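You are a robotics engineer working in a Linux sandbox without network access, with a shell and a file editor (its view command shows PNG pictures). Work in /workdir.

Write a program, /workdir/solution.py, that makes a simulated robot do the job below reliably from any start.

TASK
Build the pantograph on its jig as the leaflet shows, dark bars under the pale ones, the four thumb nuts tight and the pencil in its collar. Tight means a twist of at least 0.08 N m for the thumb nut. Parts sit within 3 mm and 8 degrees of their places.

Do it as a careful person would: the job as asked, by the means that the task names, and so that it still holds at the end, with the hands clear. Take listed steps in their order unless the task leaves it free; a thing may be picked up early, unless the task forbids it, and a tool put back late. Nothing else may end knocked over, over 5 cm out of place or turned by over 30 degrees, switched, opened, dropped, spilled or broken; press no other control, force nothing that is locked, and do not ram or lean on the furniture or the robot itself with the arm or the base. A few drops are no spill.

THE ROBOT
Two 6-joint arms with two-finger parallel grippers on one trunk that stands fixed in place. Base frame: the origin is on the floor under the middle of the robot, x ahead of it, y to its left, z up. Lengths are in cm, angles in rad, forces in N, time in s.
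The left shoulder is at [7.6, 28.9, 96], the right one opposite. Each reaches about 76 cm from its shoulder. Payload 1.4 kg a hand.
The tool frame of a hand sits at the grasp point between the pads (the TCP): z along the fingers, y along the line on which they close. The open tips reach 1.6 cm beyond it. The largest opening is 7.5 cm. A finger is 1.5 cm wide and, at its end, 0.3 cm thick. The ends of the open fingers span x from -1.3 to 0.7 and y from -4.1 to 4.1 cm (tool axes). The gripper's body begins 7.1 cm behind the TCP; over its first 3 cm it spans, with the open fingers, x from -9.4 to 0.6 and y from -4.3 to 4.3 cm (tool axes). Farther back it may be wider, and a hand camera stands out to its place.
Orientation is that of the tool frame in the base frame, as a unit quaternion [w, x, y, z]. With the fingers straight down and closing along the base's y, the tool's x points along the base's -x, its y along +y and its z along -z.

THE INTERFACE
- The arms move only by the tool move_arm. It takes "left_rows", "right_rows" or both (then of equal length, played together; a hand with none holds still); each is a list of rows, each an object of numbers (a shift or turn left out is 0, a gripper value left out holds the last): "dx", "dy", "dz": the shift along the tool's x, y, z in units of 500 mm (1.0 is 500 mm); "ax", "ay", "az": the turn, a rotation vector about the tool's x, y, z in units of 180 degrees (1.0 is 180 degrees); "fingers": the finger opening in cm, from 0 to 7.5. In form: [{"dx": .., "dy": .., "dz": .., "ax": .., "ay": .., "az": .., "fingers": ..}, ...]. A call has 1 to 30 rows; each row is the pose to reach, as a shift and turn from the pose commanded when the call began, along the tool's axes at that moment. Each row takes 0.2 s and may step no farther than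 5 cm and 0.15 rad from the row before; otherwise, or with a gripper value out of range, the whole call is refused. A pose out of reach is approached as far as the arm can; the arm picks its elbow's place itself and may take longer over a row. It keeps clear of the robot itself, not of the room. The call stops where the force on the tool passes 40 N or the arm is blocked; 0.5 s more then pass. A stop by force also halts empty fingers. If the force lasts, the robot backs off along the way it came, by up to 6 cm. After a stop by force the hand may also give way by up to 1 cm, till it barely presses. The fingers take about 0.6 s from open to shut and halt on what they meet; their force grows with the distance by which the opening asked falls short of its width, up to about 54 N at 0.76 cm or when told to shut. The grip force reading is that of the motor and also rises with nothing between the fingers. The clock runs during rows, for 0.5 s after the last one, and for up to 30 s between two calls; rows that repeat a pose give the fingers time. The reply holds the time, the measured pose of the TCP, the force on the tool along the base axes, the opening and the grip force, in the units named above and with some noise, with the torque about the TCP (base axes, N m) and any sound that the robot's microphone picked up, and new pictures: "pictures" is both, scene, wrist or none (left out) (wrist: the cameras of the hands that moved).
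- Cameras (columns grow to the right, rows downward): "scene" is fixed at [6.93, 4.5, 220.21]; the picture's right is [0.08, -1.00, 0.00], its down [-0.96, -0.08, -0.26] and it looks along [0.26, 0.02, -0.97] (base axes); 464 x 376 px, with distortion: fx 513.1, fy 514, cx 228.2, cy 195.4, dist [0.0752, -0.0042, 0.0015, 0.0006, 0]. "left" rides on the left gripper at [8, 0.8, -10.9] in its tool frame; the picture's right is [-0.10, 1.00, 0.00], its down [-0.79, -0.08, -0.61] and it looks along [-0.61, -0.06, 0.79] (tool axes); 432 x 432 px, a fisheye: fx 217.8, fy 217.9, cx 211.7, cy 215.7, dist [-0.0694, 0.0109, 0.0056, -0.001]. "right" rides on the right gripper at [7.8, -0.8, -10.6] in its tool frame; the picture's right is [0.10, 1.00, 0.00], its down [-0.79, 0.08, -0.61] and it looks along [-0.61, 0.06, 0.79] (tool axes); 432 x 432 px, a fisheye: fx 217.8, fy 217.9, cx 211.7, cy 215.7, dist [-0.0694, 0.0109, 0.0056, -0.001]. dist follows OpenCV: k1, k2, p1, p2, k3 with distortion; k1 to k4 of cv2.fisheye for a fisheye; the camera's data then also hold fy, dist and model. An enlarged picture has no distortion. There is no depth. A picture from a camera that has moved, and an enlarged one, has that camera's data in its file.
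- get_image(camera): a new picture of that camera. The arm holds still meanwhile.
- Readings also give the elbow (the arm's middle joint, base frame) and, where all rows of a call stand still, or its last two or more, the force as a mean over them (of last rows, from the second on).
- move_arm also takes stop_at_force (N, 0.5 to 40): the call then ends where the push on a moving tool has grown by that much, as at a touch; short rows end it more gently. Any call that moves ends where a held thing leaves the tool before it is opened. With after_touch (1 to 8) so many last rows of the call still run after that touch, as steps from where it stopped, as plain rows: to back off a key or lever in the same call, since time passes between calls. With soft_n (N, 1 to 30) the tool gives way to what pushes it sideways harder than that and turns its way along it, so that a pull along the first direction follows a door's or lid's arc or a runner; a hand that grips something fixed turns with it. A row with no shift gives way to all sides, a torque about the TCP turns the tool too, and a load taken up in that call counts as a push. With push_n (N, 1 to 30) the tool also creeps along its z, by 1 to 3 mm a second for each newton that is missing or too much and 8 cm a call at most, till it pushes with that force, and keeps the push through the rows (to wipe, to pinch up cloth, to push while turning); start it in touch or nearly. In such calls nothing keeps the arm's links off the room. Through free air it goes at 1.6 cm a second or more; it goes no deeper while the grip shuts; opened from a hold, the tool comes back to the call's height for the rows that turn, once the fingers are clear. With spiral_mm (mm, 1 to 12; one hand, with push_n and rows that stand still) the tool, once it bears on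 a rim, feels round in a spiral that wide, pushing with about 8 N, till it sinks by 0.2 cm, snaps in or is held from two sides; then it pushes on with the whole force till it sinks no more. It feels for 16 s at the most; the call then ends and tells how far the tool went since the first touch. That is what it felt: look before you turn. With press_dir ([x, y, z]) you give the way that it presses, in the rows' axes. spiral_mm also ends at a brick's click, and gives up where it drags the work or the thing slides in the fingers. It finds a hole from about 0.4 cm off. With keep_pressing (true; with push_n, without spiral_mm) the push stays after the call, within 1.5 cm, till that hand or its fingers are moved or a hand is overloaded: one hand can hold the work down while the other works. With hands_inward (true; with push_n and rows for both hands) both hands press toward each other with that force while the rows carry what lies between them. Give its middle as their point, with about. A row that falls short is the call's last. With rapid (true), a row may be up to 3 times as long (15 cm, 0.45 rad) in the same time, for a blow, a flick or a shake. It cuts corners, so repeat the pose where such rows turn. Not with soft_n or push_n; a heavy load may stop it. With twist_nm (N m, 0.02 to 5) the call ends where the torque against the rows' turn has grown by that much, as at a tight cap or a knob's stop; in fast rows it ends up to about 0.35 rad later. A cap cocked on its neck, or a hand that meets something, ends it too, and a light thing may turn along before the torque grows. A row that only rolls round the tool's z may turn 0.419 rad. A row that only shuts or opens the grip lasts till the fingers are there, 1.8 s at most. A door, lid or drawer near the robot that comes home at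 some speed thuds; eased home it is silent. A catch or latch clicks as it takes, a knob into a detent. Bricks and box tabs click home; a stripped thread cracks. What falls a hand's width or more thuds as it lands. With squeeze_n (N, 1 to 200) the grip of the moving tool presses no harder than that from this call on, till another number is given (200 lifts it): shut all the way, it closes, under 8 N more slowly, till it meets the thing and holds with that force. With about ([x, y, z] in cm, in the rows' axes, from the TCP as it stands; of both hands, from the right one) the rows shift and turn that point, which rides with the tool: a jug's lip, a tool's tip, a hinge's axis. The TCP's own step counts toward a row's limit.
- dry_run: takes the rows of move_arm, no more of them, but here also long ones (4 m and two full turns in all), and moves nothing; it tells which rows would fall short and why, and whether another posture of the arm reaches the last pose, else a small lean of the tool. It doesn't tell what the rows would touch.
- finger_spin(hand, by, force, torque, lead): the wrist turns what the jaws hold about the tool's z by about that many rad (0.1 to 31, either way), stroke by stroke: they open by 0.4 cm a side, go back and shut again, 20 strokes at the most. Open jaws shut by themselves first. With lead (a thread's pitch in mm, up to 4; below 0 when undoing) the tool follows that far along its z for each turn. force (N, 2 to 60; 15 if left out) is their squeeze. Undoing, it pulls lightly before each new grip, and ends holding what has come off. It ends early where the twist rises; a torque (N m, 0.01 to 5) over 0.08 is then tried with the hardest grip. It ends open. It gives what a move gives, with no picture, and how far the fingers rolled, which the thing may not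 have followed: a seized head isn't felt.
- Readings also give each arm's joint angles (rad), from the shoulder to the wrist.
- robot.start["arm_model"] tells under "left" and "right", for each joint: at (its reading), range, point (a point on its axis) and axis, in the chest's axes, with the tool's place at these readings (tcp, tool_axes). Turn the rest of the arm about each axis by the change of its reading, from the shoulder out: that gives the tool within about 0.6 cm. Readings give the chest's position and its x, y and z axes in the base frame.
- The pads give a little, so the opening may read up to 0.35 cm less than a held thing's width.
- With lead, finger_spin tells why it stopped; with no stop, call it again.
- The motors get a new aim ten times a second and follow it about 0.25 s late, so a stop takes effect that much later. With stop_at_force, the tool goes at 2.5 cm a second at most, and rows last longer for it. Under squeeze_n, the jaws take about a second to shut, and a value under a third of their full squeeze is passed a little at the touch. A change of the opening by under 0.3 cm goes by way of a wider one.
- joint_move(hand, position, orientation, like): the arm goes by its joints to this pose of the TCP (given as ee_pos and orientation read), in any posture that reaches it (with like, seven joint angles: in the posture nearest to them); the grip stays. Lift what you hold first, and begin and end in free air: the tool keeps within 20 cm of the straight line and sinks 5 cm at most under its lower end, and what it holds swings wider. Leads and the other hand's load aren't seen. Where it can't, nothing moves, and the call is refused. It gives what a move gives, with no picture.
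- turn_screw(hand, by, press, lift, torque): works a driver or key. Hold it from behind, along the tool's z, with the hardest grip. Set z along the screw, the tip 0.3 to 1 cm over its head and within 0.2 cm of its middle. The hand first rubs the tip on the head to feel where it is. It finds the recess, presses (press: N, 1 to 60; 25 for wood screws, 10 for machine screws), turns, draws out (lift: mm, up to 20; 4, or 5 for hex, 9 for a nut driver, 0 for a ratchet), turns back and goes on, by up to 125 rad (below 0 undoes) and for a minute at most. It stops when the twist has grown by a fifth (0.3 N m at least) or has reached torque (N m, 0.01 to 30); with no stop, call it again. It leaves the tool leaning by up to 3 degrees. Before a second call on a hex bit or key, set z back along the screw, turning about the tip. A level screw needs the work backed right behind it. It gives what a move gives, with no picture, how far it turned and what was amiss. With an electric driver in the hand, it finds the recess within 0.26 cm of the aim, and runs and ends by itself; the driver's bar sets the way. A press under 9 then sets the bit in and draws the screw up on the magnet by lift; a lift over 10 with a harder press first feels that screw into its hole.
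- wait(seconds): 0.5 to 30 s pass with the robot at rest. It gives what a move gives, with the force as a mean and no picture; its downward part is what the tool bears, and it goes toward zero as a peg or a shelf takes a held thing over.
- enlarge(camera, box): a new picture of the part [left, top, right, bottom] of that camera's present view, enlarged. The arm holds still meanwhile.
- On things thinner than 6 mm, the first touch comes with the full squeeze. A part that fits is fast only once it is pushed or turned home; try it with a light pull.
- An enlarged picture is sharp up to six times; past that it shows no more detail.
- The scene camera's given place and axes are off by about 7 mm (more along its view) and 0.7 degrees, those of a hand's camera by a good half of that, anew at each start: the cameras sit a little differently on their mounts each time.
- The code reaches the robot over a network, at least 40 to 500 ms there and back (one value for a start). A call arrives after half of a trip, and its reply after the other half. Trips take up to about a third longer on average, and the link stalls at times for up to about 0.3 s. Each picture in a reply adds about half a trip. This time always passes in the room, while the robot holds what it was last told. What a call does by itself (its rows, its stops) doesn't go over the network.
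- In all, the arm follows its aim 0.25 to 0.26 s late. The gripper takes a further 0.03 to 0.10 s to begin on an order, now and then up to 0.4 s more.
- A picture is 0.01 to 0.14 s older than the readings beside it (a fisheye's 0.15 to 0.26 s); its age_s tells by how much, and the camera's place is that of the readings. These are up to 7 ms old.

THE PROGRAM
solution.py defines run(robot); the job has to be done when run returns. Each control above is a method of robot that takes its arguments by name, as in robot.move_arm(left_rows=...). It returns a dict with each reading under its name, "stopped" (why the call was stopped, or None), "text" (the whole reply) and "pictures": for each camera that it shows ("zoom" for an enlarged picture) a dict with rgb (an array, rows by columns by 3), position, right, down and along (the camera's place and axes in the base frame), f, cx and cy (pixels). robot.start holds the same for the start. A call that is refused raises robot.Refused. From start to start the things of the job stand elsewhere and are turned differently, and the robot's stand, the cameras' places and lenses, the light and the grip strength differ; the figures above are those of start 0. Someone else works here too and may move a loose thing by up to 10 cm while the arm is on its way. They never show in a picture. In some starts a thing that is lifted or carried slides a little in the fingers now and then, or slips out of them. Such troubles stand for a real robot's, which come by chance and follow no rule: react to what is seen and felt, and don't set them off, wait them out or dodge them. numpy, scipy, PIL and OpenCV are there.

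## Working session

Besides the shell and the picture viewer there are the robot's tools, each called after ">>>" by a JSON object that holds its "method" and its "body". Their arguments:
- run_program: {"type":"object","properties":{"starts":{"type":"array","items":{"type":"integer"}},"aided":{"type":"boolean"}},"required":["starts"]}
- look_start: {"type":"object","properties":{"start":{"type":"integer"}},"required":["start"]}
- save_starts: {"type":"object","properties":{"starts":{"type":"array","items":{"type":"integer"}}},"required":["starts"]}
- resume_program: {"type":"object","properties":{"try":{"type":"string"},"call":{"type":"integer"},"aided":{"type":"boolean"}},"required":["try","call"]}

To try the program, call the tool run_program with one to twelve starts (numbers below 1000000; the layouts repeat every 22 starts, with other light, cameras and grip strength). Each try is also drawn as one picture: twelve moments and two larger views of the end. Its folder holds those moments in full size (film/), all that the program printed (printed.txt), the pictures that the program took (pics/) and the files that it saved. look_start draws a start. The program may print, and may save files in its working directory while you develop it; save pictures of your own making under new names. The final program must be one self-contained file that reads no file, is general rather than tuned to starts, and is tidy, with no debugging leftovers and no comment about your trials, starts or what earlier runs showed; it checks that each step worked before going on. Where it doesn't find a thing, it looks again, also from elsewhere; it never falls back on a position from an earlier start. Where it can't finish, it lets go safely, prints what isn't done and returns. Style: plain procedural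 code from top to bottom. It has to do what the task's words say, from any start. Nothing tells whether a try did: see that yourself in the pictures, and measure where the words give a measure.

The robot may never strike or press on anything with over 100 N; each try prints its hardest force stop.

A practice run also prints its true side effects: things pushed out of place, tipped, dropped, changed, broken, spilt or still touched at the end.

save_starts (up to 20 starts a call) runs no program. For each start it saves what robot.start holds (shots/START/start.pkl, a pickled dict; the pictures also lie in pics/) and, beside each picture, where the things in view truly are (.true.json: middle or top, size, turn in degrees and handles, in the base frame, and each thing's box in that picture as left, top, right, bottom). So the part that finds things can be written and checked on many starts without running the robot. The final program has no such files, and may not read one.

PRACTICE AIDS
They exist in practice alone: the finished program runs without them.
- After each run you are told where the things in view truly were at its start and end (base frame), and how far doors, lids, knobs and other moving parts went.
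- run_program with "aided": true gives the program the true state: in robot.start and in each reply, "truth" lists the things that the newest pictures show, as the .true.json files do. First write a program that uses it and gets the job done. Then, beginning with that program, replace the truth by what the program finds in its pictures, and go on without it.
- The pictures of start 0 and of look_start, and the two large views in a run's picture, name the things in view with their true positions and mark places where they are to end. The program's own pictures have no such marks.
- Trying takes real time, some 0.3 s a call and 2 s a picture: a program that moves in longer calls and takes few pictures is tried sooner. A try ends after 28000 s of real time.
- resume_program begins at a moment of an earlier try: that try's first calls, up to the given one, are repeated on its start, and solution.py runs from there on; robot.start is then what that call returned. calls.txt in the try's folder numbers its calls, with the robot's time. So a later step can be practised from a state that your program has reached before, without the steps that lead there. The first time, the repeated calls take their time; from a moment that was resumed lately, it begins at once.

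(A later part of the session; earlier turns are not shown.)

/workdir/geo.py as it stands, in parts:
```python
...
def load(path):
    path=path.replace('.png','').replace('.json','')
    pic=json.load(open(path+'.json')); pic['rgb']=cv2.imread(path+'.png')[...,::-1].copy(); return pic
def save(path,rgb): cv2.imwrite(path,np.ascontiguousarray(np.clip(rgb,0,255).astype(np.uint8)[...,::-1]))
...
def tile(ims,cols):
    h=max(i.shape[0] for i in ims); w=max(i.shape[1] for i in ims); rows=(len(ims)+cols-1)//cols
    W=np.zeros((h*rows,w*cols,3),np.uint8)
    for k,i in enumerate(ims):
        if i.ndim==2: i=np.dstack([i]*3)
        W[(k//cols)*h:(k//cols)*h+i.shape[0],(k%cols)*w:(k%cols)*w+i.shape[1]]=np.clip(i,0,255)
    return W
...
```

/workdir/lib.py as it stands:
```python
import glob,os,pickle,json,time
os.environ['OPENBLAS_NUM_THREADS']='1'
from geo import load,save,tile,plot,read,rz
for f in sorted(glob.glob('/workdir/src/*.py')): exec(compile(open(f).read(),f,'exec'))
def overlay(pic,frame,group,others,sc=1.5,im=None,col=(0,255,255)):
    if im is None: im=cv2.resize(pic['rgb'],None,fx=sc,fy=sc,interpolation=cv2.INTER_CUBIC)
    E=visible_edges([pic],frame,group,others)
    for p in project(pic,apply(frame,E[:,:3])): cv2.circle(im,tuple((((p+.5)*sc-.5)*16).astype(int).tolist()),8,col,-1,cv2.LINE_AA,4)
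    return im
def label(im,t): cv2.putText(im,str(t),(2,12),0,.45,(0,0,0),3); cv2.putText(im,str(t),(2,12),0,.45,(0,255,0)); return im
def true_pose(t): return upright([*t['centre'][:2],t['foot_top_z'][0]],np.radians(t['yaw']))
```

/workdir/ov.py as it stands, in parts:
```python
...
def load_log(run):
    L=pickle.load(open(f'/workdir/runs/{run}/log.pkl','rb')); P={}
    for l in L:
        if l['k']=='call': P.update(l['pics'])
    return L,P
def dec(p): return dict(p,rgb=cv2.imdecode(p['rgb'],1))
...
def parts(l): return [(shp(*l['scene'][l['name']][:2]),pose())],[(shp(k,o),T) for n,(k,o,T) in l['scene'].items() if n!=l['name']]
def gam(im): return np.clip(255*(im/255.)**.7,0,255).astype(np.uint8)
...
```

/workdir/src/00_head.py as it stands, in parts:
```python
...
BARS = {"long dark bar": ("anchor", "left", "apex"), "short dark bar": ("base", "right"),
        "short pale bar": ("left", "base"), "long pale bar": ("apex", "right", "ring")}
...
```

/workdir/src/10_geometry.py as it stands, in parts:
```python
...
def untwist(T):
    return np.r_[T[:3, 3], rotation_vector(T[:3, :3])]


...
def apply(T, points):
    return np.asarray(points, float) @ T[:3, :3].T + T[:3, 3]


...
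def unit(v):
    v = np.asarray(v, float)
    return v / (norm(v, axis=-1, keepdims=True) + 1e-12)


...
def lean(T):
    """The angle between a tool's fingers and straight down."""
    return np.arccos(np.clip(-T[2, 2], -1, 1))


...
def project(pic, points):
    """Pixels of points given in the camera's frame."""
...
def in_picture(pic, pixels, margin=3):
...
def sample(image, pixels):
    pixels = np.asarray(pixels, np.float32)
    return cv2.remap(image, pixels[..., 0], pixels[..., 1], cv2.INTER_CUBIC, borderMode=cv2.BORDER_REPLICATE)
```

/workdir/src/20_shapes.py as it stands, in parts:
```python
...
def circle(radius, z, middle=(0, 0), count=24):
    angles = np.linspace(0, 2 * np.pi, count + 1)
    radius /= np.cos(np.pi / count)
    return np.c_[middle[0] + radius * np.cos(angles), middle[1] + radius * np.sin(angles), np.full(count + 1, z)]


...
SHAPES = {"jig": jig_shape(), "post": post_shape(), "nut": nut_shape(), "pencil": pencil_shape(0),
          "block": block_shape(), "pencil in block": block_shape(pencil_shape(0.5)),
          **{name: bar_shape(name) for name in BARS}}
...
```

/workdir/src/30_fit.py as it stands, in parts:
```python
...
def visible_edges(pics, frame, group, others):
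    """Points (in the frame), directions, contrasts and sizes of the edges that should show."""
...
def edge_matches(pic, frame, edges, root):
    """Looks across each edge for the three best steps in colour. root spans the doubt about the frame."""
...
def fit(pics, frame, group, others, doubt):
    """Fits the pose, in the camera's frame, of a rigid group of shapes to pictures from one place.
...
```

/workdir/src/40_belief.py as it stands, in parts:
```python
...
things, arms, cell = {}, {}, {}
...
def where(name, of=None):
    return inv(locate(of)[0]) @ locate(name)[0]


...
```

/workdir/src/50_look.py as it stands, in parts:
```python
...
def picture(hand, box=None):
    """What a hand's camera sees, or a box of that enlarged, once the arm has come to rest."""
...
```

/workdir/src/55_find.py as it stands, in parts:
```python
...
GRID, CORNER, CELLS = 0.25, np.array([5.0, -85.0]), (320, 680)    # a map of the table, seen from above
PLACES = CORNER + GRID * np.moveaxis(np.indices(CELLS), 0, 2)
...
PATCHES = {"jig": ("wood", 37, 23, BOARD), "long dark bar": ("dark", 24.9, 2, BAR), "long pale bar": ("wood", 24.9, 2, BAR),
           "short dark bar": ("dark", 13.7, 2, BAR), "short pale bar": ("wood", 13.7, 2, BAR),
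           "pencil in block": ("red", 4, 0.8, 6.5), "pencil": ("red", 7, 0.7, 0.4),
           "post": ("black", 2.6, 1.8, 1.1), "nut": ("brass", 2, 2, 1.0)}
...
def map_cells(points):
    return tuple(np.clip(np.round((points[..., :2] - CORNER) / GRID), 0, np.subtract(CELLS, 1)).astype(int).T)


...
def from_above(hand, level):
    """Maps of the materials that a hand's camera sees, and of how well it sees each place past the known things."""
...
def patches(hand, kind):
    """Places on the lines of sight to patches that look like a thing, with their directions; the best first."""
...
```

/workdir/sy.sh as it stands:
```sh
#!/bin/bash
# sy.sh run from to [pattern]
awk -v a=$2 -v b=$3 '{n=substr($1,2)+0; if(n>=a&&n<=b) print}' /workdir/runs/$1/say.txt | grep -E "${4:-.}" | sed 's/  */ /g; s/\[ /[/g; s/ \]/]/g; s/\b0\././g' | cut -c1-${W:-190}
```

```bash
cd /workdir && ls runs | tail -14; for r in runs/012_*; do echo "== $r"; grep -E "PLAN" $r/say.txt | sed 's/  */ /g; s/\[ /[/g' | awk '{$1="";$2="";$3="";print}' | cut -c1-70 | tr '\n' ';' | sed "s/'//g; s/None//g"; echo; done | cut -c1-700
```

```text
011_start5
011_start7
012_start22
012_start23
012_start24
012_start27
012_start29
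012_start31
012_start33
012_start35
012_start37
012_start39
012_start40
012_start41
== runs/012_start22
   (post 0, right, 3) 1.5  0.1;   (post 1, right, 4) 2.5  0.1;   (post 2, right, 3) 1.8  0.1;   (long pale bar, left, 0) inf  0.2;   (nut 0, right, 3) 1.3  0.4;   (nut 1, right, 3) 1.3  0.4;   (nut 2, right, 3) 1.3  0.4;   (nut 3, right, 3) 1.3  0.4;   (pencil, right, 3) 1.3  0.3;
== runs/012_start23
   (post 0, right, 2) 0.9  0.1;   (post 1, right, 2) 1.1  0.1;   (post 2, right, 2) 1.4  0.1;   (post 3, right, 2) 0.8  0.1;   (long pale bar, left, 0) inf  0.2;   (nut 0, right, 2) 0.7  0.4;   (nut 1, right, 25) 13.1 [23. 3.05 75.1 -1.209 1.209 1.209] 8.7;   (nut 2, left, 36) 14.9 [22.177 3.525 75.1 -0.41 1.532 0.41 ] 8.;   (nut 3, right, 2) 0.7  0.5;   (pencil, right, 3) 1.4  0.3;
== runs/012_start24
   (post 0, right, 4) 2.5  0.1;   (post 1, right, 8) 6.4  0.7;   (post 2, right, 4) 2.2  0.1;   (post 3, right, 4) 2.5  0.1;   (nut 0, right, 4) 2.2  0.2;   (nut 1, right, 5) 3.0  0.2;   (nut 2, left, 30) 14.7 [35.525 7.177 75.1 -0.815 1.412 0.815] 1;   (nut 3, right, 36) 14.8 [35.525 -3.177 75.1 0.815 1.412 -0.815];   (pencil, right, 11) 7.8  0.2;
== runs/012_start27
   (post 0, right, 7) 5.5 [28. -2. 74. 0. 0. 0.785] 0.7;   (post 1, left, 5) 3.8  0.1;   (post 2, left, 1) 0.3  0.1;   (post 3, right, 7) 5.6 [28. -2. 74. 0. 0. 0.785] 0.7;   (long pale bar, left, 61) 3.9  0.1;   (nut 0, left, 1) 0.6  0.4;   (nut 1, left, 1) 0.6  0.4;   (nut 2, left, 1) 0.6  0.4;   (nut 3, left, 3) 1.3  0.4;   (pencil, left, 6) 4.2  0.4;
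== runs/012_start29
   (post 0, right, 9) 3.4  0.1;   (post 1, right, 0) 0.2  0.1;   (post 2, right, 0) 1.2  0.1;   (long pale bar, left, 60) 0.7  0.1;   (nut 0, right, 0) 0.0  0.4;   (nut 1, right, 25) 12.5 [21. -0.95 75.1 -1.209 1.209 1.209] 8.1;   (nut 2, right, 0) 0.0  0.4;   (nut 3, right, 0) 0.0  0.4;   (pencil, right, 5) 3.1  0.3;
== runs/012_start31
   (post 0, right, 3) 2.7  0.1;   (post 1, right, 3) 3.1  0.1;   (post 2, right, 3) 1.9  0.1;   (post 3, right, 3) 2.2  0.1;   (long pale bar, left, 70) 9.0 [27. -8. 74. 0. 0. 1.571] 1.3;   (nut 0, right, 3) 1.3  0.3;   (nut 1, right, 3) 1.3  0.3;   (nut 2, right, 31) 13.4 [29.525 -0.823 75.1 -0.815 1.412 0.815];   (nut 3, right, 31) 13.7 [29.525 -0.823 75.1 -0.815 1.412 0.815];   (pencil, right, 4) 2.2  0.3;
== runs/012_start33
   (post 0, right, 1) 0.9  0.1;   (post 1, right, 1) 0.7  0.1;   (post 2, right, 1) 0.5  0.1;   (post 3, right, 1) 0.6  0.1;   (long pale bar, left, 2) 3.1  0.1;   (nut 0, right, 1) 0.6  0.3;   (nut 1, right, 1) 0.6  0.4;   (nut 2, left, 0) inf  0.3;   (nut 3, right, 1) 0.6  0.4;   (pencil, right, 12) 9.5  0.2;
== runs/012_start35
   (post 0, right, 6) 3.6 [27. 0. 74. 0. 0. 1.047] 0.7;   (post 1, right, 0) 0.2  0.1;   (post 2, right, 0) 0.3  0.1;   (post 3, right, 0) 0.2  0.1;   (long pale bar, right, 3) 3.4  0.2;   (nut 0, right, 3) 1.4  0.3;   (nut 1, right, 1) 0.2  0.3;   (nut 2, right, 3) 1.7  0.3;   (nut 3, right, 0) 0.0  0.4;   (pencil, right, 4) 2.2  0.3;
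== runs/012_start37
   (post 0, right, 1) 6.4 [38. -2. 74. 0. 0. 0.785] 0.8;   (post 1, left, 6) 4.2  0.8;   (post 2, right, 0) 6.3 [38. -2. 74. 0. 0. 0.785] 0.8;   (post 3, left, 6) 4.4  0.8;   (long pale bar, left, 0) inf  0.1;   (nut 0, left, 6) 4.0  0.4;   (nut 1, right, 3) 6.4 [37. 4. 74. 0. 0. 0.] 3.8;   (nut 2, right, 7) 7.9 [37. 4. 74. 0. 0. 0.] 3.6;   (nut 3, right, 11) 8.2  3.3;   (pencil, right, 4) 2.2  0.3;
== runs/012_start39
   (post 0, right, 10) 7.1 [39. 2. 74. 0. 0. 0.785] 0.7;   (post 1, right, 4) 2.2  0.0;   (post 2, right, 4) 2.4  0.1;   (post 3, right, 22) 12.6 [39.65 1.126 74.785 1.584 0.914 -1.584;   (long pale bar, left, 0) inf  0.1;   (nut 0, right, 4) 2.2  0.2;   (nut 1, right, 6) 4.0  0.2;   (nut 2, left, 0) inf  0.2;   (nut 3, left, 17) 13.0 [38.475 -3.177 75.1 1.584 0.914 -1.584] ;   (pencil, right, 6) 4.0  0.2;
== runs/012_start40
   (post 0, right, 5) 5.2  0.7;   (post 1, right, 5) 3.6  0.1;   (post 2, right, 5) 3.9  0.1;   (post 3, right, 5) 3.7  0.1;   (nut 0, left, 0) inf  0.2;   (nut 1, right, 5) 3.0  0.4;   (nut 2, right, 5) 3.0  0.4;   (nut 3, right, 5) 3.0  0.4;   (pencil, right, 2) 0.7  0.3;
== runs/012_start41
   (post 0, right, 3) 1.7  0.1;   (post 1, right, 1) 2.0  0.1;   (post 2, right, 0) 0.6  0.1;   (post 3, right, 1) 0.4  0.1;   (long pale bar, left, 50) 1.3  0.2;   (nut 0, right, 3) 2.8  0.3;   (nut 1, right, 0) 0.1  0.4;   (nut 2, right, 0) 0.3  0.4;   (nut 3, right, 0) 0.1  0.4;   (pencil, right, 6) 4.4  0.3;
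```

View /workdir/start0/pics/000_scene.png

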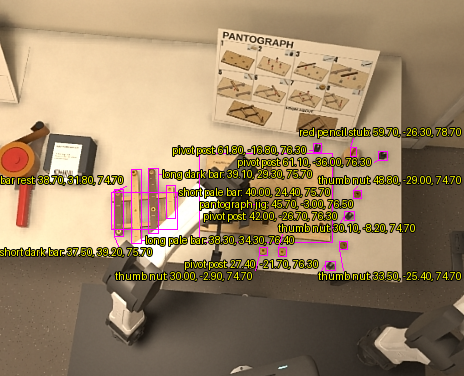

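```bash
cd /workdir && cat > t17.py <<'E'
from ov import *
for run in sorted(glob.glob('runs/012_*')):
    n=int(run.split('start')[1]); L,P=load_log(run[5:])
    tr={}
    T=json.load(open(glob.glob(f'shots/{n%22}/pics/*scene.true.json')[0]))
    if n==22: print(type(T), T if not isinstance(T,list) else T[:2])
    s=[l for l in L if l['k']=='snap'][-1]
    truth=[t for l in L if l['k']=='call' for t in l['r'].get('truth',[])]+L[0]['start']['truth']
    out=[]
    for name,th in s['things'].items():
        if th['kind'] in SHAPES and name!='block':
            w={'pencil':'pencil stub'}.get(th['kind'],th['kind']); c=[t for t in truth if w in t['name']]; p=th['pose']
            t=min(c,key=lambda t:norm(np.array(t['centre'][:2])-p[:2,3])); d=norm(np.array(t['centre'][:2])-p[:2,3]); tilt=np.degrees(np.pi-lean(p))
            if d>1.2 or tilt>5 or t['tilt']>2: out.append(f"{name} d{d:.1f} tilt{tilt:.0f}/{t['tilt']} at {p[:3,3].round(0)}")
    print(n,len([l for l in L if l['k']=='snap']),out)
E
python3 t17.py | cut -c1-900
```

```text
<class 'dict'> {'time_s': 0.0, 'things': [{'name': 'pantograph jig', 'centre': [45.7, -3.0, 76.5], 'size': [37.0, 23.0, 4.9], 'yaw': -90.0, 'tilt': 0, 'foot_top_z': [74.0, 78.9], 'box': [199, 153, 332, 242]}, {'name': 'pivot post', 'centre': [61.1, -36.0, 76.3], 'size': [1.6, 1.6, 4.6], 'yaw': 0.0, 'tilt': 0, 'foot_top_z': [74.0, 78.5], 'box': [378, 151, 387, 160]}, {'name': 'pivot post', 'centre': [27.4, -21.7, 76.3], 'size': [1.6, 1.6, 4.6], 'yaw': -33.0, 'tilt': 0, 'foot_top_z': [74.0, 78.5], 'box': [325, 261, 335, 270]}, {'name': 'pivot post', 'centre': [61.8, -16.8, 76.3], 'size': [1.6, 1.6, 4.6], 'yaw': 169.0, 'tilt': 0, 'foot_top_z': [74.0, 78.5], 'box': [313, 143, 321, 152]}, {'name': 'pivot post', 'centre': [42.0, -26.7, 76.3], 'size':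 [1.6, 1.6, 4.6], 'yaw': -129.0, 'tilt': 0, 'foot_top_z': [74.0, 78.5], 'box': [344, 211, 354, 220]}, {'name': 'long dark bar', 'centre': [39.1, 2
22 13 ['jig d1.2 tilt0/0 at [46. -4. 74.]', 'short dark bar d1.4 tilt1/0 at [39. 39. 75.]', 'pencil d1.5 tilt0/1 at [ 60. -28.  74.]', 'post 0 d1.4 tilt0/0 at [ 61. -37.  74.]', 'post 1 d1.5 tilt0/0 at [ 62. -18.  74.]', 'nut 0 d1.2 tilt0/0 at [ 49. -30.  74.]', 'long pale bar d48.1 tilt0/0 at [ 57. -10.  75.]']
23 13 ['short dark bar d3.8 tilt2/0 at [43. 40. 74.]', 'nut 1 d1.4 tilt180/0 at [ 35. -30.  75.]', 'nut 2 d1.3 tilt180/0 at [ 31. -25.  75.]', 'long pale bar d40.8 tilt0/0 at [52. -9. 75.]']
24 15 ['pencil d1.2 tilt0/1 at [ 72. -49.  74.]', 'nut 0 d1.3 tilt0/0 at [ 54. -48.  74.]', 'nut 1 d1.4 tilt0/0 at [ 64. -48.  74.]', 'nut 2 d51.9 tilt180/0 at [59. 24. 75.]', 'short pale bar d47.9 tilt0/0 at [ 50. -41.  75.]', 'nut 3 d1.1 tilt180/0 at [ 45. -53.  75.]']
27 7 ['long dark bar d6.2 tilt1/0 at [49. 54. 75.]', 'post 0 d1.5 tilt0/0 at [65. -4. 74.]', 'post 1 d1.4 tilt0/0 at [56. -6. 74.]', 'post 3 d1.5 tilt0/0 at [64. -4. 74.]', 'nut 3 d1.3 tilt0/0 at [51. -3. 74.]', 'pencil d1.2 tilt0/1 at [65.  7. 74.]']
29 13 ['pencil d1.3 tilt0/1 at [ 63. -28.  74.]', 'nut 1 d0.8 tilt180/0 at [ 33. -36.  75.]']
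31 4 ['long dark bar d3.5 tilt1/0 at [41. 25. 75.]', 'nut 2 d0.6 tilt180/0 at [ 30. -37.  75.]', 'nut 3 d0.6 tilt180/0 at [ 36. -33.  75.]']
33 13 ['long pale bar d1.8 tilt1/0 at [50. 42. 74.]', 'nut 2 d68.5 tilt90/0 at [62. 42. 75.]', 'short pale bar d43.6 tilt0/0 at [ 63. -12.  75.]']
35 5 ['pencil d1.5 tilt0/1 at [ 55. -40.  75.]', 'post 0 d1.6 tilt0/0 at [ 66. -45.  74.]', 'nut 0 d1.5 tilt0/0 at [ 61. -41.  74.]', 'nut 1 d1.6 tilt0/0 at [ 51. -49.  74.]', 'nut 2 d1.6 tilt0/0 at [ 60. -47.  74.]']
37 13 ['long pale bar d53.1 tilt0/0 at [57. -9. 74.]', 'nut 2 d1.3 tilt0/0 at [ 71. -22.  74.]', 'nut 3 d1.3 tilt0/0 at [ 73. -17.  74.]', 'short dark bar d1.2 tilt1/0 at [51. 50. 76.]', 'short pale bar d44.4 tilt1/0 at [ 53. -10.  75.]']
39 13 ['jig d1.6 tilt0/0 at [ 54. -14.  74.]', 'long dark bar d1.4 tilt0/0 at [57. 21. 75.]', 'short dark bar d2.5 tilt1/0 at [53. 32. 75.]', 'pencil d1.7 tilt0/1 at [ 68. -39.  74.]', 'post 0 d1.6 tilt0/0 at [ 70. -26.  74.]', 'post 1 d1.7 tilt0/0 at [ 59. -47.  74.]', 'nut 0 d1.6 tilt0/0 at [ 55. -38.  74.]', 'nut 1 d1.7 tilt0/0 at [ 67. -48.  74.]', 'nut 2 d1.7 tilt0/0 at [ 76. -37.  74.]', 'nut 3 d58.4 tilt90/0 at [66. 33. 75.]', 'long pale bar d56.1 tilt0/0 at [ 55. -31.  74.]', 'post 2 d1.7 tilt0/0 at [ 44. -47.  74.]', 'post 3 d1.7 tilt90/0 at [ 40. -22.  75.]']
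40 13 ['short dark bar d2.8 tilt1/0 at [58. 38. 74.]']
41 8 ['long dark bar d13.0 tilt1/0 at [51. 40. 74.]', 'long pale bar d0.8 tilt3/6 at [43. 34. 75.]', 'short dark bar d11.3 tilt1/0 at [55. 27. 75.]', 'short pale bar d40.3 tilt0/0 at [ 55. -17.  75.]']
```

```bash
cd /workdir && cat > rp.py <<'E'
from ov import *
import copy
class Fake:
    def __init__(s,start): s.start=start
def restore(L,P,s):
    for st,k in ((things,'things'),(arms,'arms'),(cell,'cell')): st.clear(); st.update(copy.deepcopy(s[k]))
    cell['table']=cell['table'].astype(float); cell['robot']=Fake(L[0]['start']); cell['pictures']={k:dec(P[v]) for k,v in s['pics'].items()}
def snaps(L): return [l for l in L if l['k']=='snap' and l['hand']]
def truths(L): return [t for l in L if l['k']=='call' for t in l['r'].get('truth',[])]+L[0]['start']['truth']
E
cat > t18.py <<'E'
from rp import *
ims=[]
for n in (22,23,41,37):
    L,P=load_log(f'012_start{n}')
    for s in snaps(L)[1:4]:
        restore(L,P,s); ims.append(label(gam(picture(s['hand'])['rgb']),f"{n} {s['n']} {s['hand']}"))
save('tmp/a.png',tile(ims,3))
E
python3 t18.py
```

```text
(no output)
```

View /workdir/tmp/a.png

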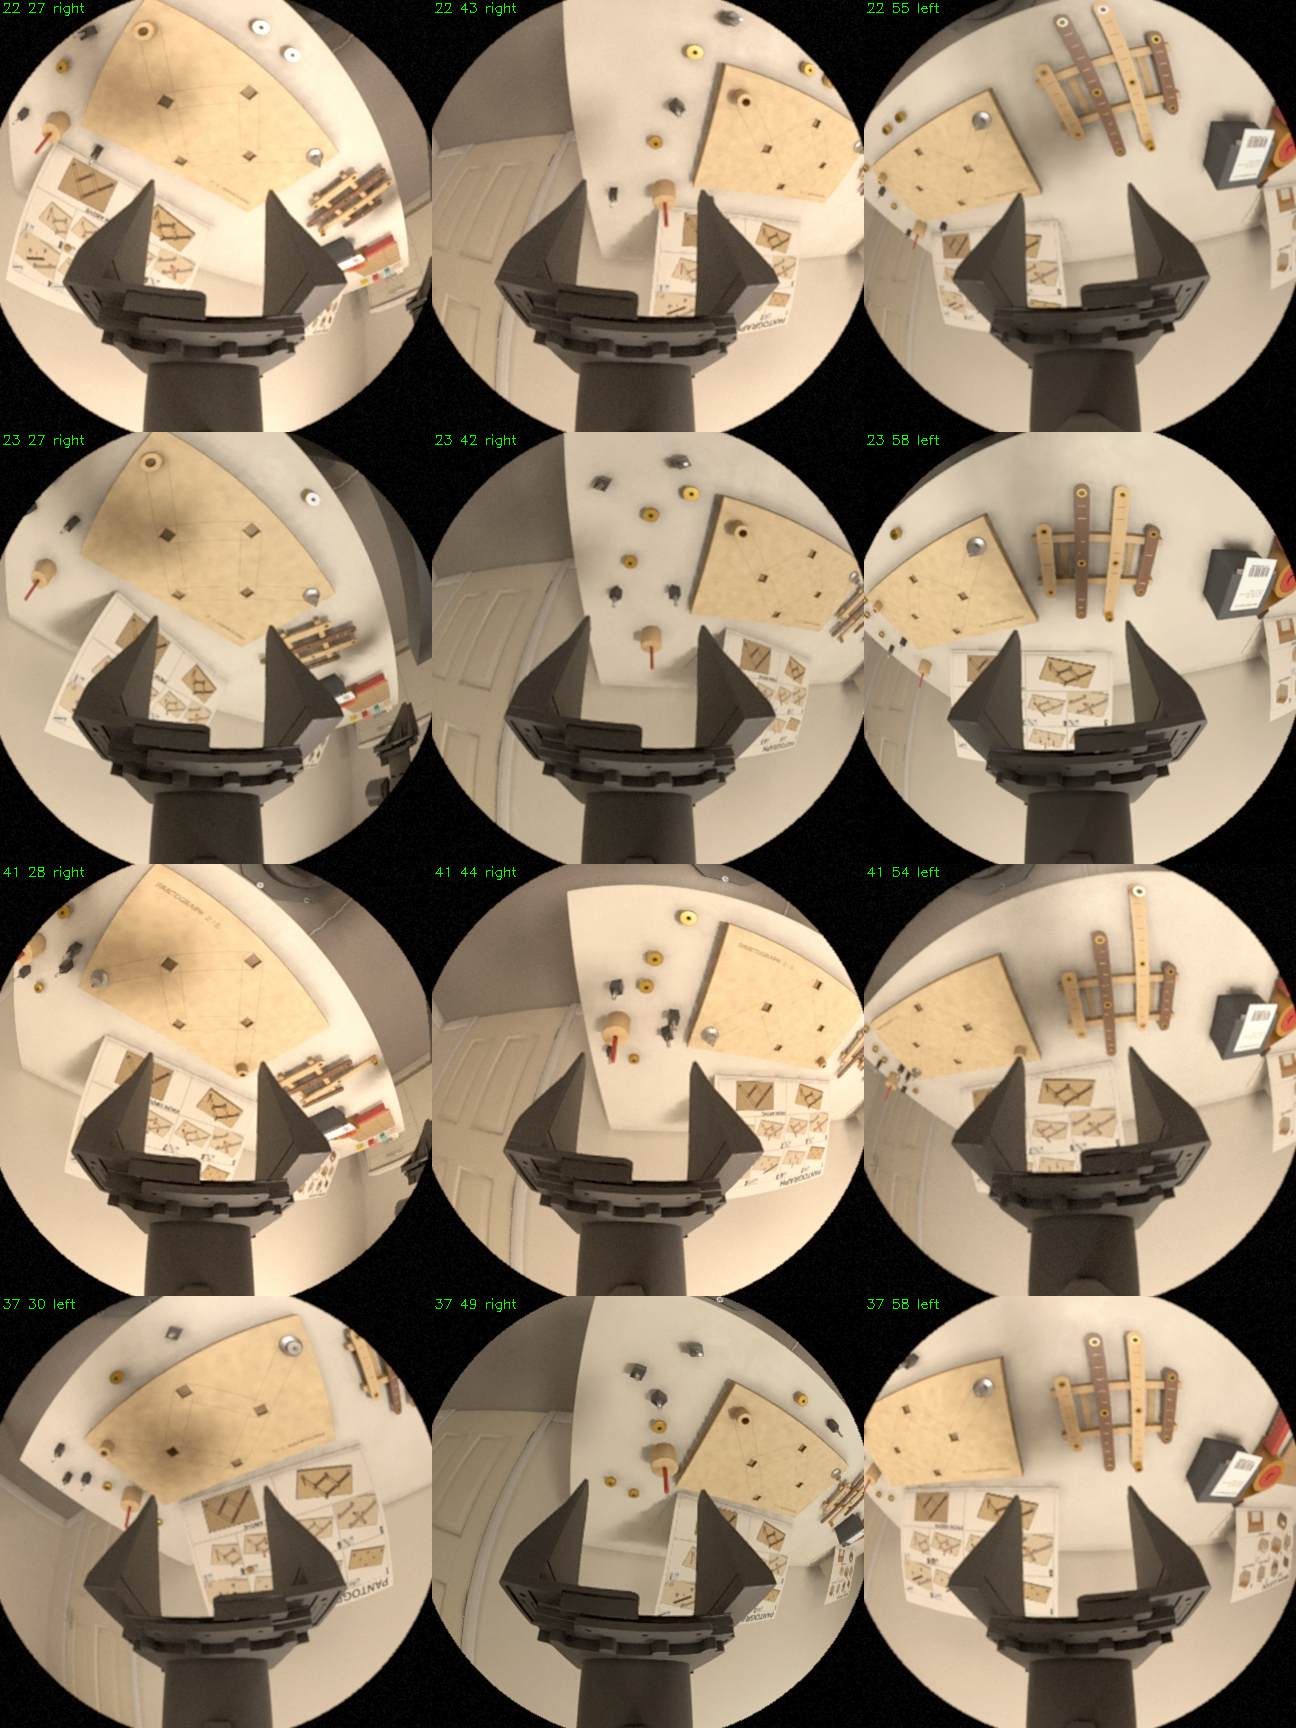

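```bash
cd /workdir && cat > t18.py <<'E'
from rp import *
ims=[]
for n,i in ((22,3),(23,3),(41,3),(37,3),(40,3),(29,3)):
    L,P=load_log(f'012_start{n}'); s=snaps(L)[i]
    restore(L,P,s); h=s['hand']; pic=picture(h); cam=where(h+' camera')
    top=sample(pic['rgb'],project(pic,apply(inv(cam),np.dstack([PLACES,np.full(CELLS,75.6)]))))
    maps,w=from_above(h,75.6)
    t=[t for t in truths(L) if 'long dark' in t['name']][0]; c=map_cells(np.array(t['centre'])); sl=np.s_[max(c[0]-100,0):c[0]+80,c[1]-80:c[1]+80]
    m=(np.dstack([maps['wood'],maps['dark'],maps['table']])*255*(w>0)[...,None]).astype(np.uint8)
    top=np.ascontiguousarray(gam(top))
    for kind in BARS:
        for p,yaw in patches(h,kind):
            d=np.array([np.cos(yaw),np.sin(yaw),0])*PATCHES[kind][1]/2
            cv2.line(top,tuple(int(v) for v in map_cells(p-d)[::-1]),tuple(int(v) for v in map_cells(p+d)[::-1]),(0,255*('long' in kind),255),1)
    ims+=[label(cv2.resize(x[sl],(320,360)),n) for x in (top,m)]
save('tmp/a.png',tile(ims,4))
E
python3 t18.py
```

```text
(no output)
```

View /workdir/tmp/a.png

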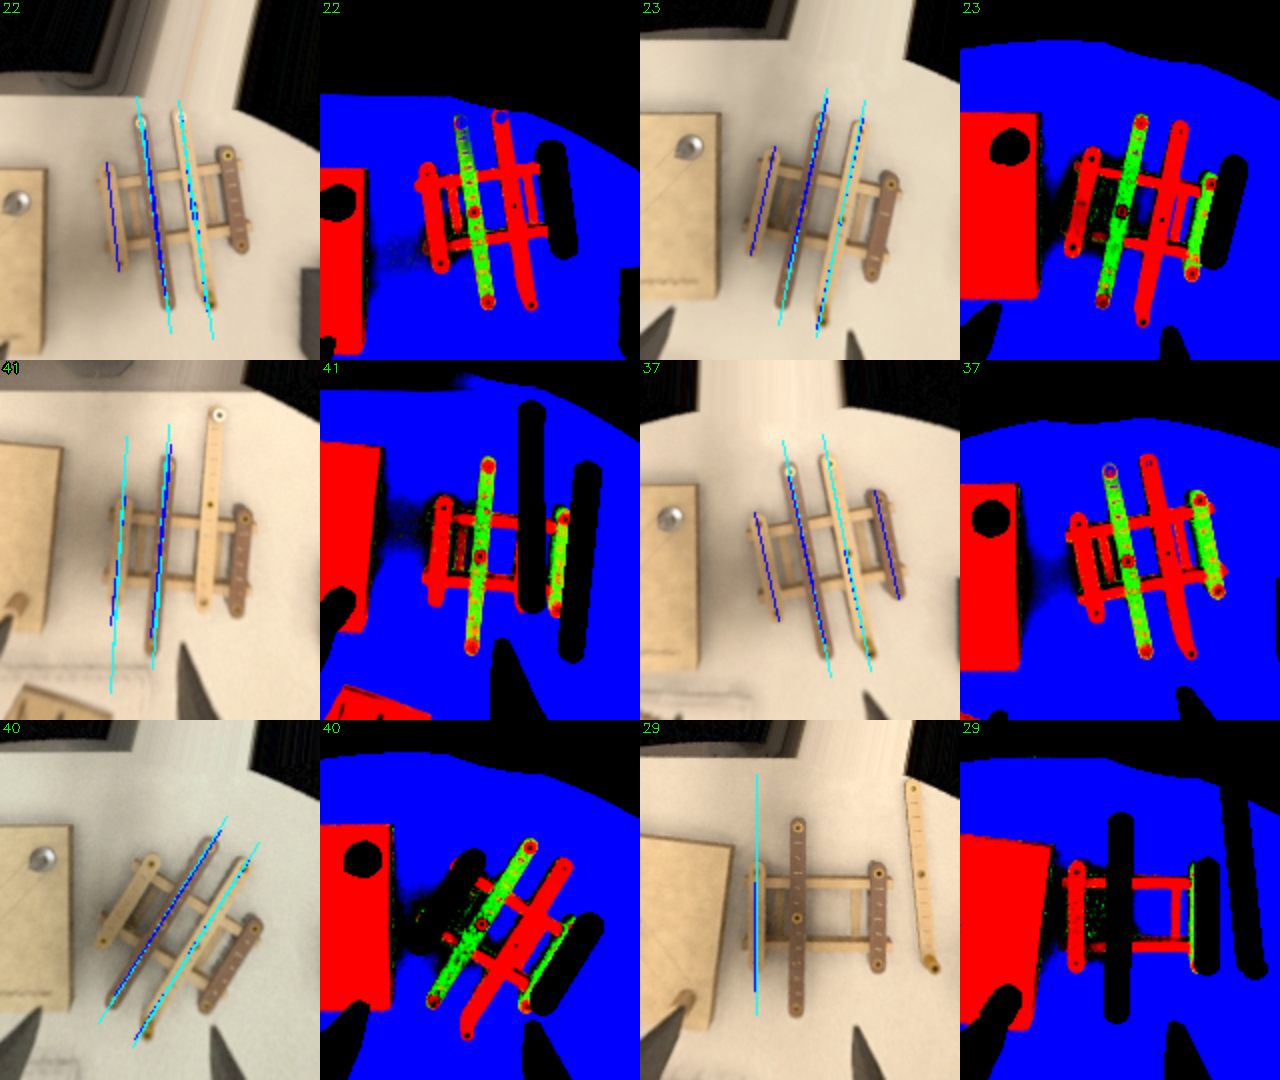

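```bash
cd /workdir && ./sy.sh 012_start37 56 80 ident; ./sy.sh 012_start40 50 80 'ident.*bar' | head -12; python3 ov.py 012_start37 3 1.0 59 60 61 62 63 64
```

```text
[59 88s] ident l long dark bar | long dark bar False [53.2 40. 75.6] [.37] ([53.6, 39.2], [75.4, 76.0], 11.0, 0)
[60 88s] ident l long dark bar | long dark bar False [55.8 40.5 75.6] [.3] ([53.6, 39.2], [75.4, 76.0], 11.0, 0)
[60 88s] ident l long dark bar | long dark bar False [50.8 39.5 75.6] [.27] ([53.6, 39.2], [75.4, 76.0], 11.0, 0)
[61 88s] ident l short dark bar | short dark bar True [51.5 50. 75.6] [.53] [51.2 49.9 75.6] [11. 1.] ([51.8, 49.0], [75.4, 76.0], 11.0, 0)
[62 88s] ident l short pale bar | short pale bar False [60.5 -9.5 75.6] [.] ([54.5, 34.3], [75.4, 76.0], 11.0, 0)
[63 88s] ident l short pale bar | short pale bar False [59.5 46.5 75.6] [.26] ([54.5, 34.3], [75.4, 76.0], 11.0, 0)
[67 99s] ident r short pale bar | short pale bar False [44.2 20.2 75.6] [.39] ([54.5, 34.3], [75.4, 76.0], 11.0, 0)
[68 99s] ident r short pale bar | short pale bar False [44.8 22.8 75.6] [.05] ([54.5, 34.3], [75.4, 76.0], 11.0, 0)
[69 99s] ident r short pale bar | short pale bar False [59.2 -6.5 75.6] [.] ([54.5, 34.3], [75.4, 76.0], 11.0, 0)
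[73 110s] ident l long dark bar | long dark bar False [53. 40. 75.6] [.41] ([53.6, 39.2], [75.4, 76.0], 11.0, 0)
[74 110s] ident l long dark bar | long dark bar False [55.5 40.5 75.6] [.32] ([53.6, 39.2], [75.4, 76.0], 11.0, 0)
[75 110s] ident l long dark bar | long dark bar False [50.5 39.5 75.6] [.31] ([53.6, 39.2], [75.4, 76.0], 11.0, 0)
[76 110s] ident l short pale bar | short pale bar False [59.5 46.5 75.6] [.27] ([54.5, 34.3], [75.4, 76.0], 11.0, 0)
[77 110s] ident l short pale bar | short pale bar True [53.2 -10.2 75.6] [.83] [52.7 -10.1 75.1] [2. 1.] ([54.5, 34.3], [75.4, 76.0], 11.0, 0)
[53 86s] ident l long dark bar | long dark bar False [51.2 27.2 75.6] [.44] ([51.3, 27.0], [75.4, 76.0], -32.0, 0)
[54 86s] ident l long dark bar | long dark bar False [53.5 25.8 75.6] [.3] ([51.3, 27.0], [75.4, 76.0], -32.0, 0)
[54 86s] ident l long dark bar | long dark bar False [48.8 28.8 75.6] [.25] ([51.3, 27.0], [75.4, 76.0], -32.0, 0)
[55 86s] ident l long pale bar | long pale bar False [54.2 31.2 75.6] [.41 .35] ([54.0, 31.2], [75.4, 77.4], -32.0, 0)
[56 86s] ident l long pale bar | long pale bar False [52. 32.8 75.6] [.28 .28] ([54.0, 31.2], [75.4, 77.4], -32.0, 0)
[57 86s] ident l long pale bar | long pale bar False [56.5 30. 75.6] [.31 .28] ([54.0, 31.2], [75.4, 77.4], -32.0, 0)
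[71 106s] ident r long pale bar | long pale bar False [50.5 -20.5 75.6] [.23 .16] ([54.0, 31.2], [75.4, 77.4], -32.0, 0)
[72 106s] ident r long pale bar | long pale bar False [48. -20.5 75.6] [.21 .12] ([54.0, 31.2], [75.4, 77.4], -32.0, 0)
[73 106s] ident r long pale bar | long pale bar False [53. -20.5 75.6] [.27 .25] ([54.0, 31.2], [75.4, 77.4], -32.0, 0)
[80 122s] ident l long dark bar | long dark bar True [51.8 27. 75.6] [.51] [51.6 27.2 75.2] [148. 1.] ([51.3, 27.0], [75.4, 76.0], -32.0, 0)
```

View /workdir/tmp/a.png

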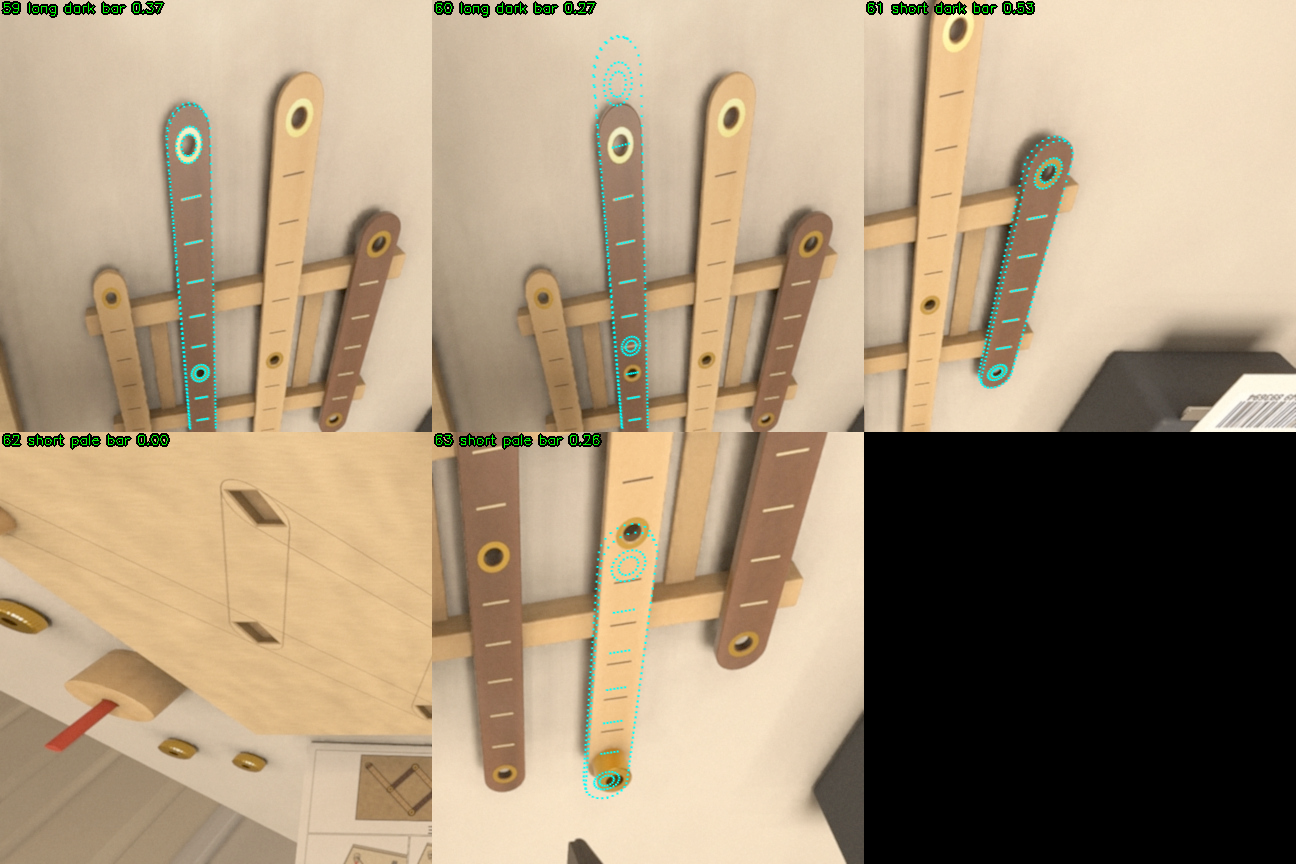

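```bash
cd /workdir && cat > t19.py <<'E'
from rp import *
ims=[]
for run,n,nm in (('012_start37',59,'long dark'),('012_start40',55,'long pale')):
    L,P=load_log(run); l=[l for l in L if l['k']=='obs' and l['n']==n and nm in l['name']][0]; g,o=parts(l); pics=[dec(P[i]) for i in l['pics']]
    for sub in ([pics[0]],[pics[1]],pics):
        f,a,m=fit(sub,l['frame'],g,o,l['doubt']); print(len(sub),round(m,2),untwist(inv(l['found'])@f).round(3))
    for p in pics:
        E=visible_edges([p],l['found'],g,o); E=E[in_picture(p,project(p,apply(l['found'],E[:,:3])))]; M=edge_matches(p,l['found'],E,np.eye(6)*1e-4)
        px=project(p,apply(l['found'],E[:,:3])); lk=(M[:,9:12]*np.exp(-.5*(M[:,6:9]/(1.6*M[:,13:]))**2)).max(1); near=(M[:,9:12]*(abs(M[:,6:9])<2)).max(1)
        lo=np.maximum(px.min(0)-8,0).astype(int); hi=(px.max(0)+8).astype(int); sc=900/(hi-lo).max(); im=cv2.resize(gam(p['rgb'])[lo[1]:hi[1],lo[0]:hi[0]],None,fx=sc,fy=sc,interpolation=cv2.INTER_CUBIC)
        for q,a,b in zip(px,lk,near): cv2.circle(im,tuple(((q-lo+.5)*sc).astype(int).tolist()),2,(0,255,0) if a>.5 else (0,0,255) if b>.5 else (255,0,0),-1)
        ims.append(im)
save('tmp/a.png',np.hstack([np.pad(i,((0,910-len(i)),(0,0),(0,0))) for i in ims]))
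E
python3 t19.py
```

```text
1 0.36 [-0.05  -0.029  0.08   0.007  0.006  0.004]
1 0.38 [ 0.009  0.006 -0.006  0.003 -0.003 -0.   ]
2 0.37 [ 0.001  0.    -0.001  0.    -0.     0.   ]
1 0.33 [-0.118 -0.101  0.104 -0.004  0.001  0.   ]
1 0.45 [ 0.01   0.013 -0.01   0.003 -0.003 -0.001]
2 0.41 [ 0.001 -0.002 -0.    -0.001 -0.    -0.   ]
```

View /workdir/tmp/a.png

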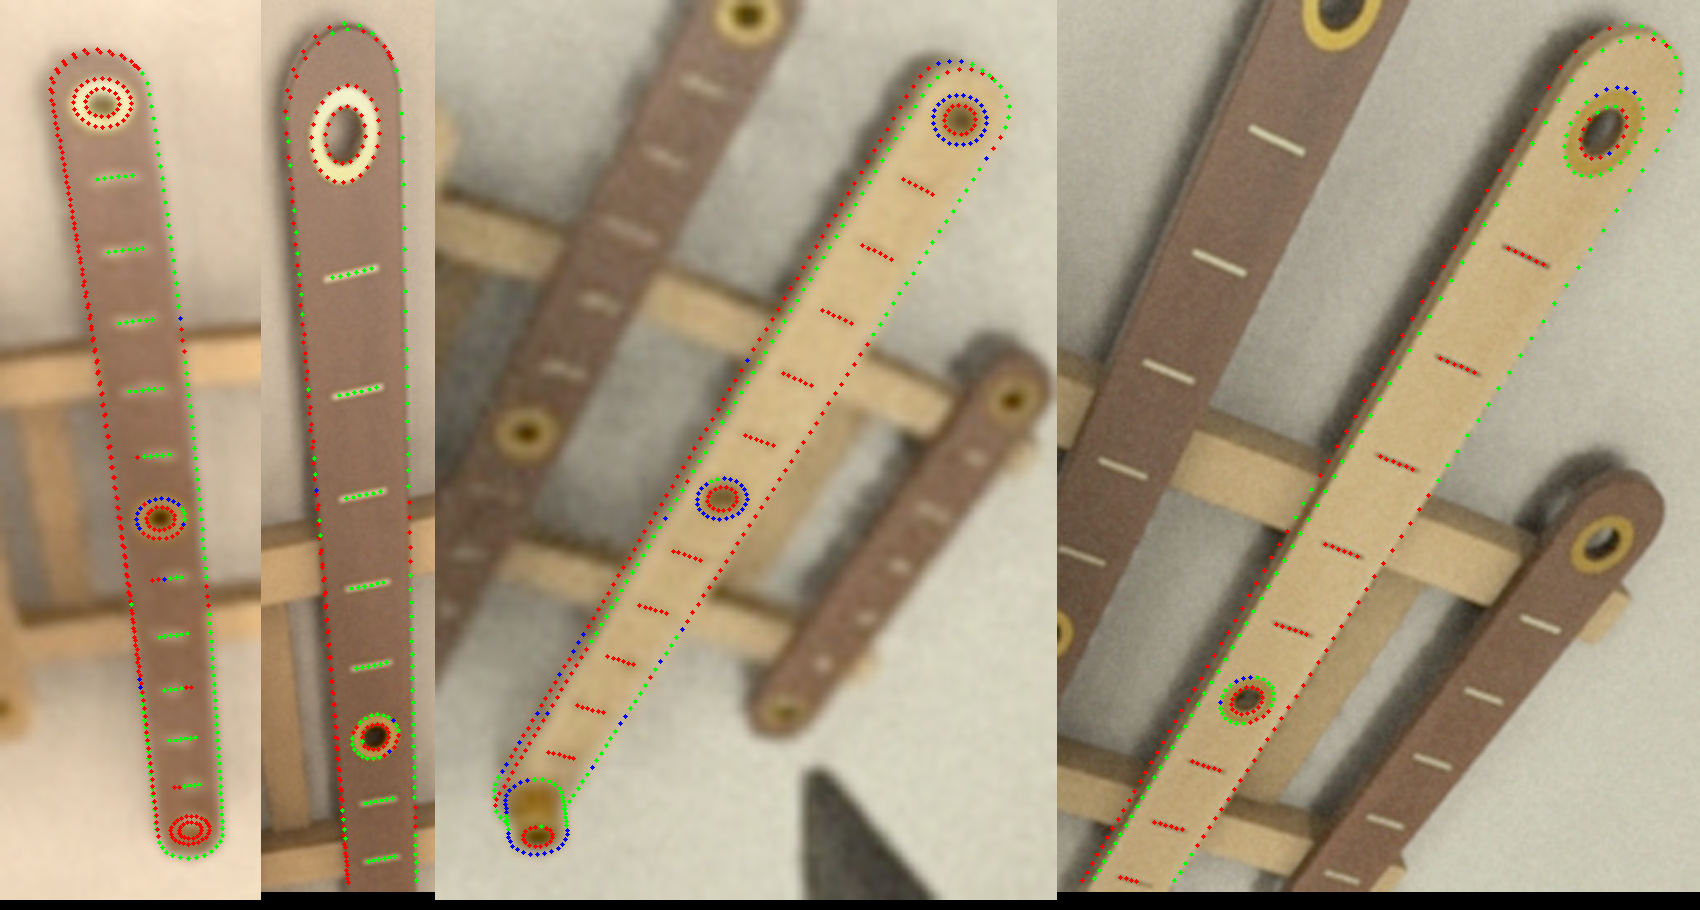

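```bash
cd /workdir && cat > t20.py <<'E'
# labelled set of identify attempts
from rp import *
import re
D=[]
for run in sorted(glob.glob('runs/012_*')):
    n=int(run.split('start')[1]); L,P=load_log(run[5:]); T=truths(L); tj=true_pose([t for t in T if 'jig' in t['name']][0])
    for l in L:
        if l['k']=='obs' and 'jig' in l['scene'] and l['scene'][l['name']][0] not in ('jig','hand') and l['pics']:
            kind=l['scene'][l['name']][0]; cam=tj@inv(l['scene']['jig'][2]); F=cam@l['found']
            c=[t for t in T if {'pencil in block':'pencil stub','pencil':'zzz'}.get(kind,kind) in t['name']]
            if c:
                z=4.2 if 'pencil' in kind else 0; pts=np.array([[*t['centre'][:2],74 if 'pencil' in kind else t['foot_top_z'][0]] for t in c])
                v=unit(F[:3,3]-cam[:3,3]); d=norm(np.cross(pts-cam[:3,3],v),axis=1).min()
            else: d=99
            slant=np.arccos(-unit(F[:3,3]-cam[:3,3])[2])
            D.append(dict(l,run=n,kind=kind,d=d,slant=slant,up=F[2,2],P=[P[i] for i in l['pics']]))
pickle.dump(D,open('tmp/ident.pkl','wb'))
for kind in dict.fromkeys(d['kind'] for d in D):
    for lab in (True,False):
        x=sorted([(round(d['met'],2),round(d['slant'],1)) for d in D if d['kind']==kind and (d['d']<1.3)==lab],reverse=not lab)
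        print(kind,lab,len(x),' '.join(f'{a}@{b}' for a,b in x[:12]).replace('0.','.'))
E
python3 t20.py
```

```text
long dark bar True 16 .31@.8 .37@.5 .37@.5 .37@.8 .38@.8 .4@.6 .41@.9 .41@1.0 .43@.8 .44@.6 .45@.4 .47@1.0
long dark bar False 27 .58@1.0 .47@.9 .45@1.1 .37@1.1 .35@.4 .33@.6 .32@.9 .31@1.0 .31@.8 .3@.6 .3@.6 .3@.3
short dark bar True 10 .52@1.0 .53@.6 .54@1.1 .57@1.1 .63@1.1 .63@1.1 .63@1.1 .64@1.1 .65@1.1 .68@.7
short dark bar False 10 .56@1.1 .47@.7 .45@1.0 .35@1.0 .28@.9 .24@.5 .2@1.0 .2@.9 .18@1.1 .12@1.1
short pale bar True 20 .05@.7 .05@.7 .28@.7 .34@.6 .35@.7 .35@1.0 .37@.6 .37@1.0 .39@.9 .4@.5 .41@.9 .41@1.1
short pale bar False 119 .89@.8 .83@1.0 .62@.5 .46@.4 .41@1.1 .41@.9 .39@.9 .39@.6 .39@.5 .37@1.0 .37@.9 .36@1.1
pencil in block True 12 .69@.5 .78@.8 .79@.8 .79@.9 .8@.9 .81@.8 .82@.7 .82@.9 .84@.9 .85@.9 .86@1.0 .89@.9
pencil in block False 1 .1@1.0
post True 54 .19@.3 .31@.2 .39@.1 .41@.2 .44@.3 .45@.3 .45@.3 .45@.5 .48@.1 .48@.3 .49@.2 .51@.4
post False 151 .46@1.1 .43@1.1 .43@1.1 .4@1.0 .39@1.1 .38@1.1 .38@1.1 .37@1.1 .37@1.1 .37@.9 .36@.9 .36@.9
nut True 45 .67@.5 .67@.5 .67@.5 .68@.4 .68@.5 .68@.6 .68@.6 .69@.4 .69@.5 .69@.7 .69@.9 .7@.4
nut False 37 .65@.8 .56@1.1 .55@1.1 .49@1.1 .48@1.1 .48@.8 .48@.7 .45@1.1 .43@1.1 .37@.9 .32@1.1 .3@1.1
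long pale bar True 16 .28@1.0 .31@.4 .39@.6 .4@.3 .4@.7 .41@.6 .41@.7 .41@1.1 .43@1.0 .44@.9 .49@1.0 .52@1.1
long pale bar False 52 .62@.9 .6@.8 .56@.6 .53@.7 .44@.3 .42@1.1 .4@.9 .4@.4 .37@.9 .37@.8 .37@.7 .34@.9
pencil True 0 
pencil False 1 .3@1.2
```

```bash
cd /workdir && cat > t21.py <<'E'
from rp import *
D=pickle.load(open('tmp/ident.pkl','rb')); ims=[]
def show(d):
    p=dec(d['P'][-1]); g,o=parts(d); p['rgb']=gam(p['rgb']); ims.append(label(overlay(p,d['found'],g,o,.6),f"{d['run']}:{d['n']} {d['kind']} {d['met']:.2f}"))
for d in sorted([d for d in D if d['kind']=='post' and d['d']<1.3],key=lambda d:d['met'])[:10]: show(d)
for d in [d for d in D if d['kind']=='nut' and d['d']<1.3 and d['up']<.5][:4]: show(d)
for d in sorted([d for d in D if d['kind']=='nut' and d['d']>1.3],key=lambda d:-d['met'])[:3]: show(d)
for d in sorted([d for d in D if d['kind']=='short pale bar' and d['d']<1.3],key=lambda d:d['met'])[1:4]: show(d)
save('tmp/a.png',tile(ims,5))
E
python3 t21.py
```

```text
(no output)
```

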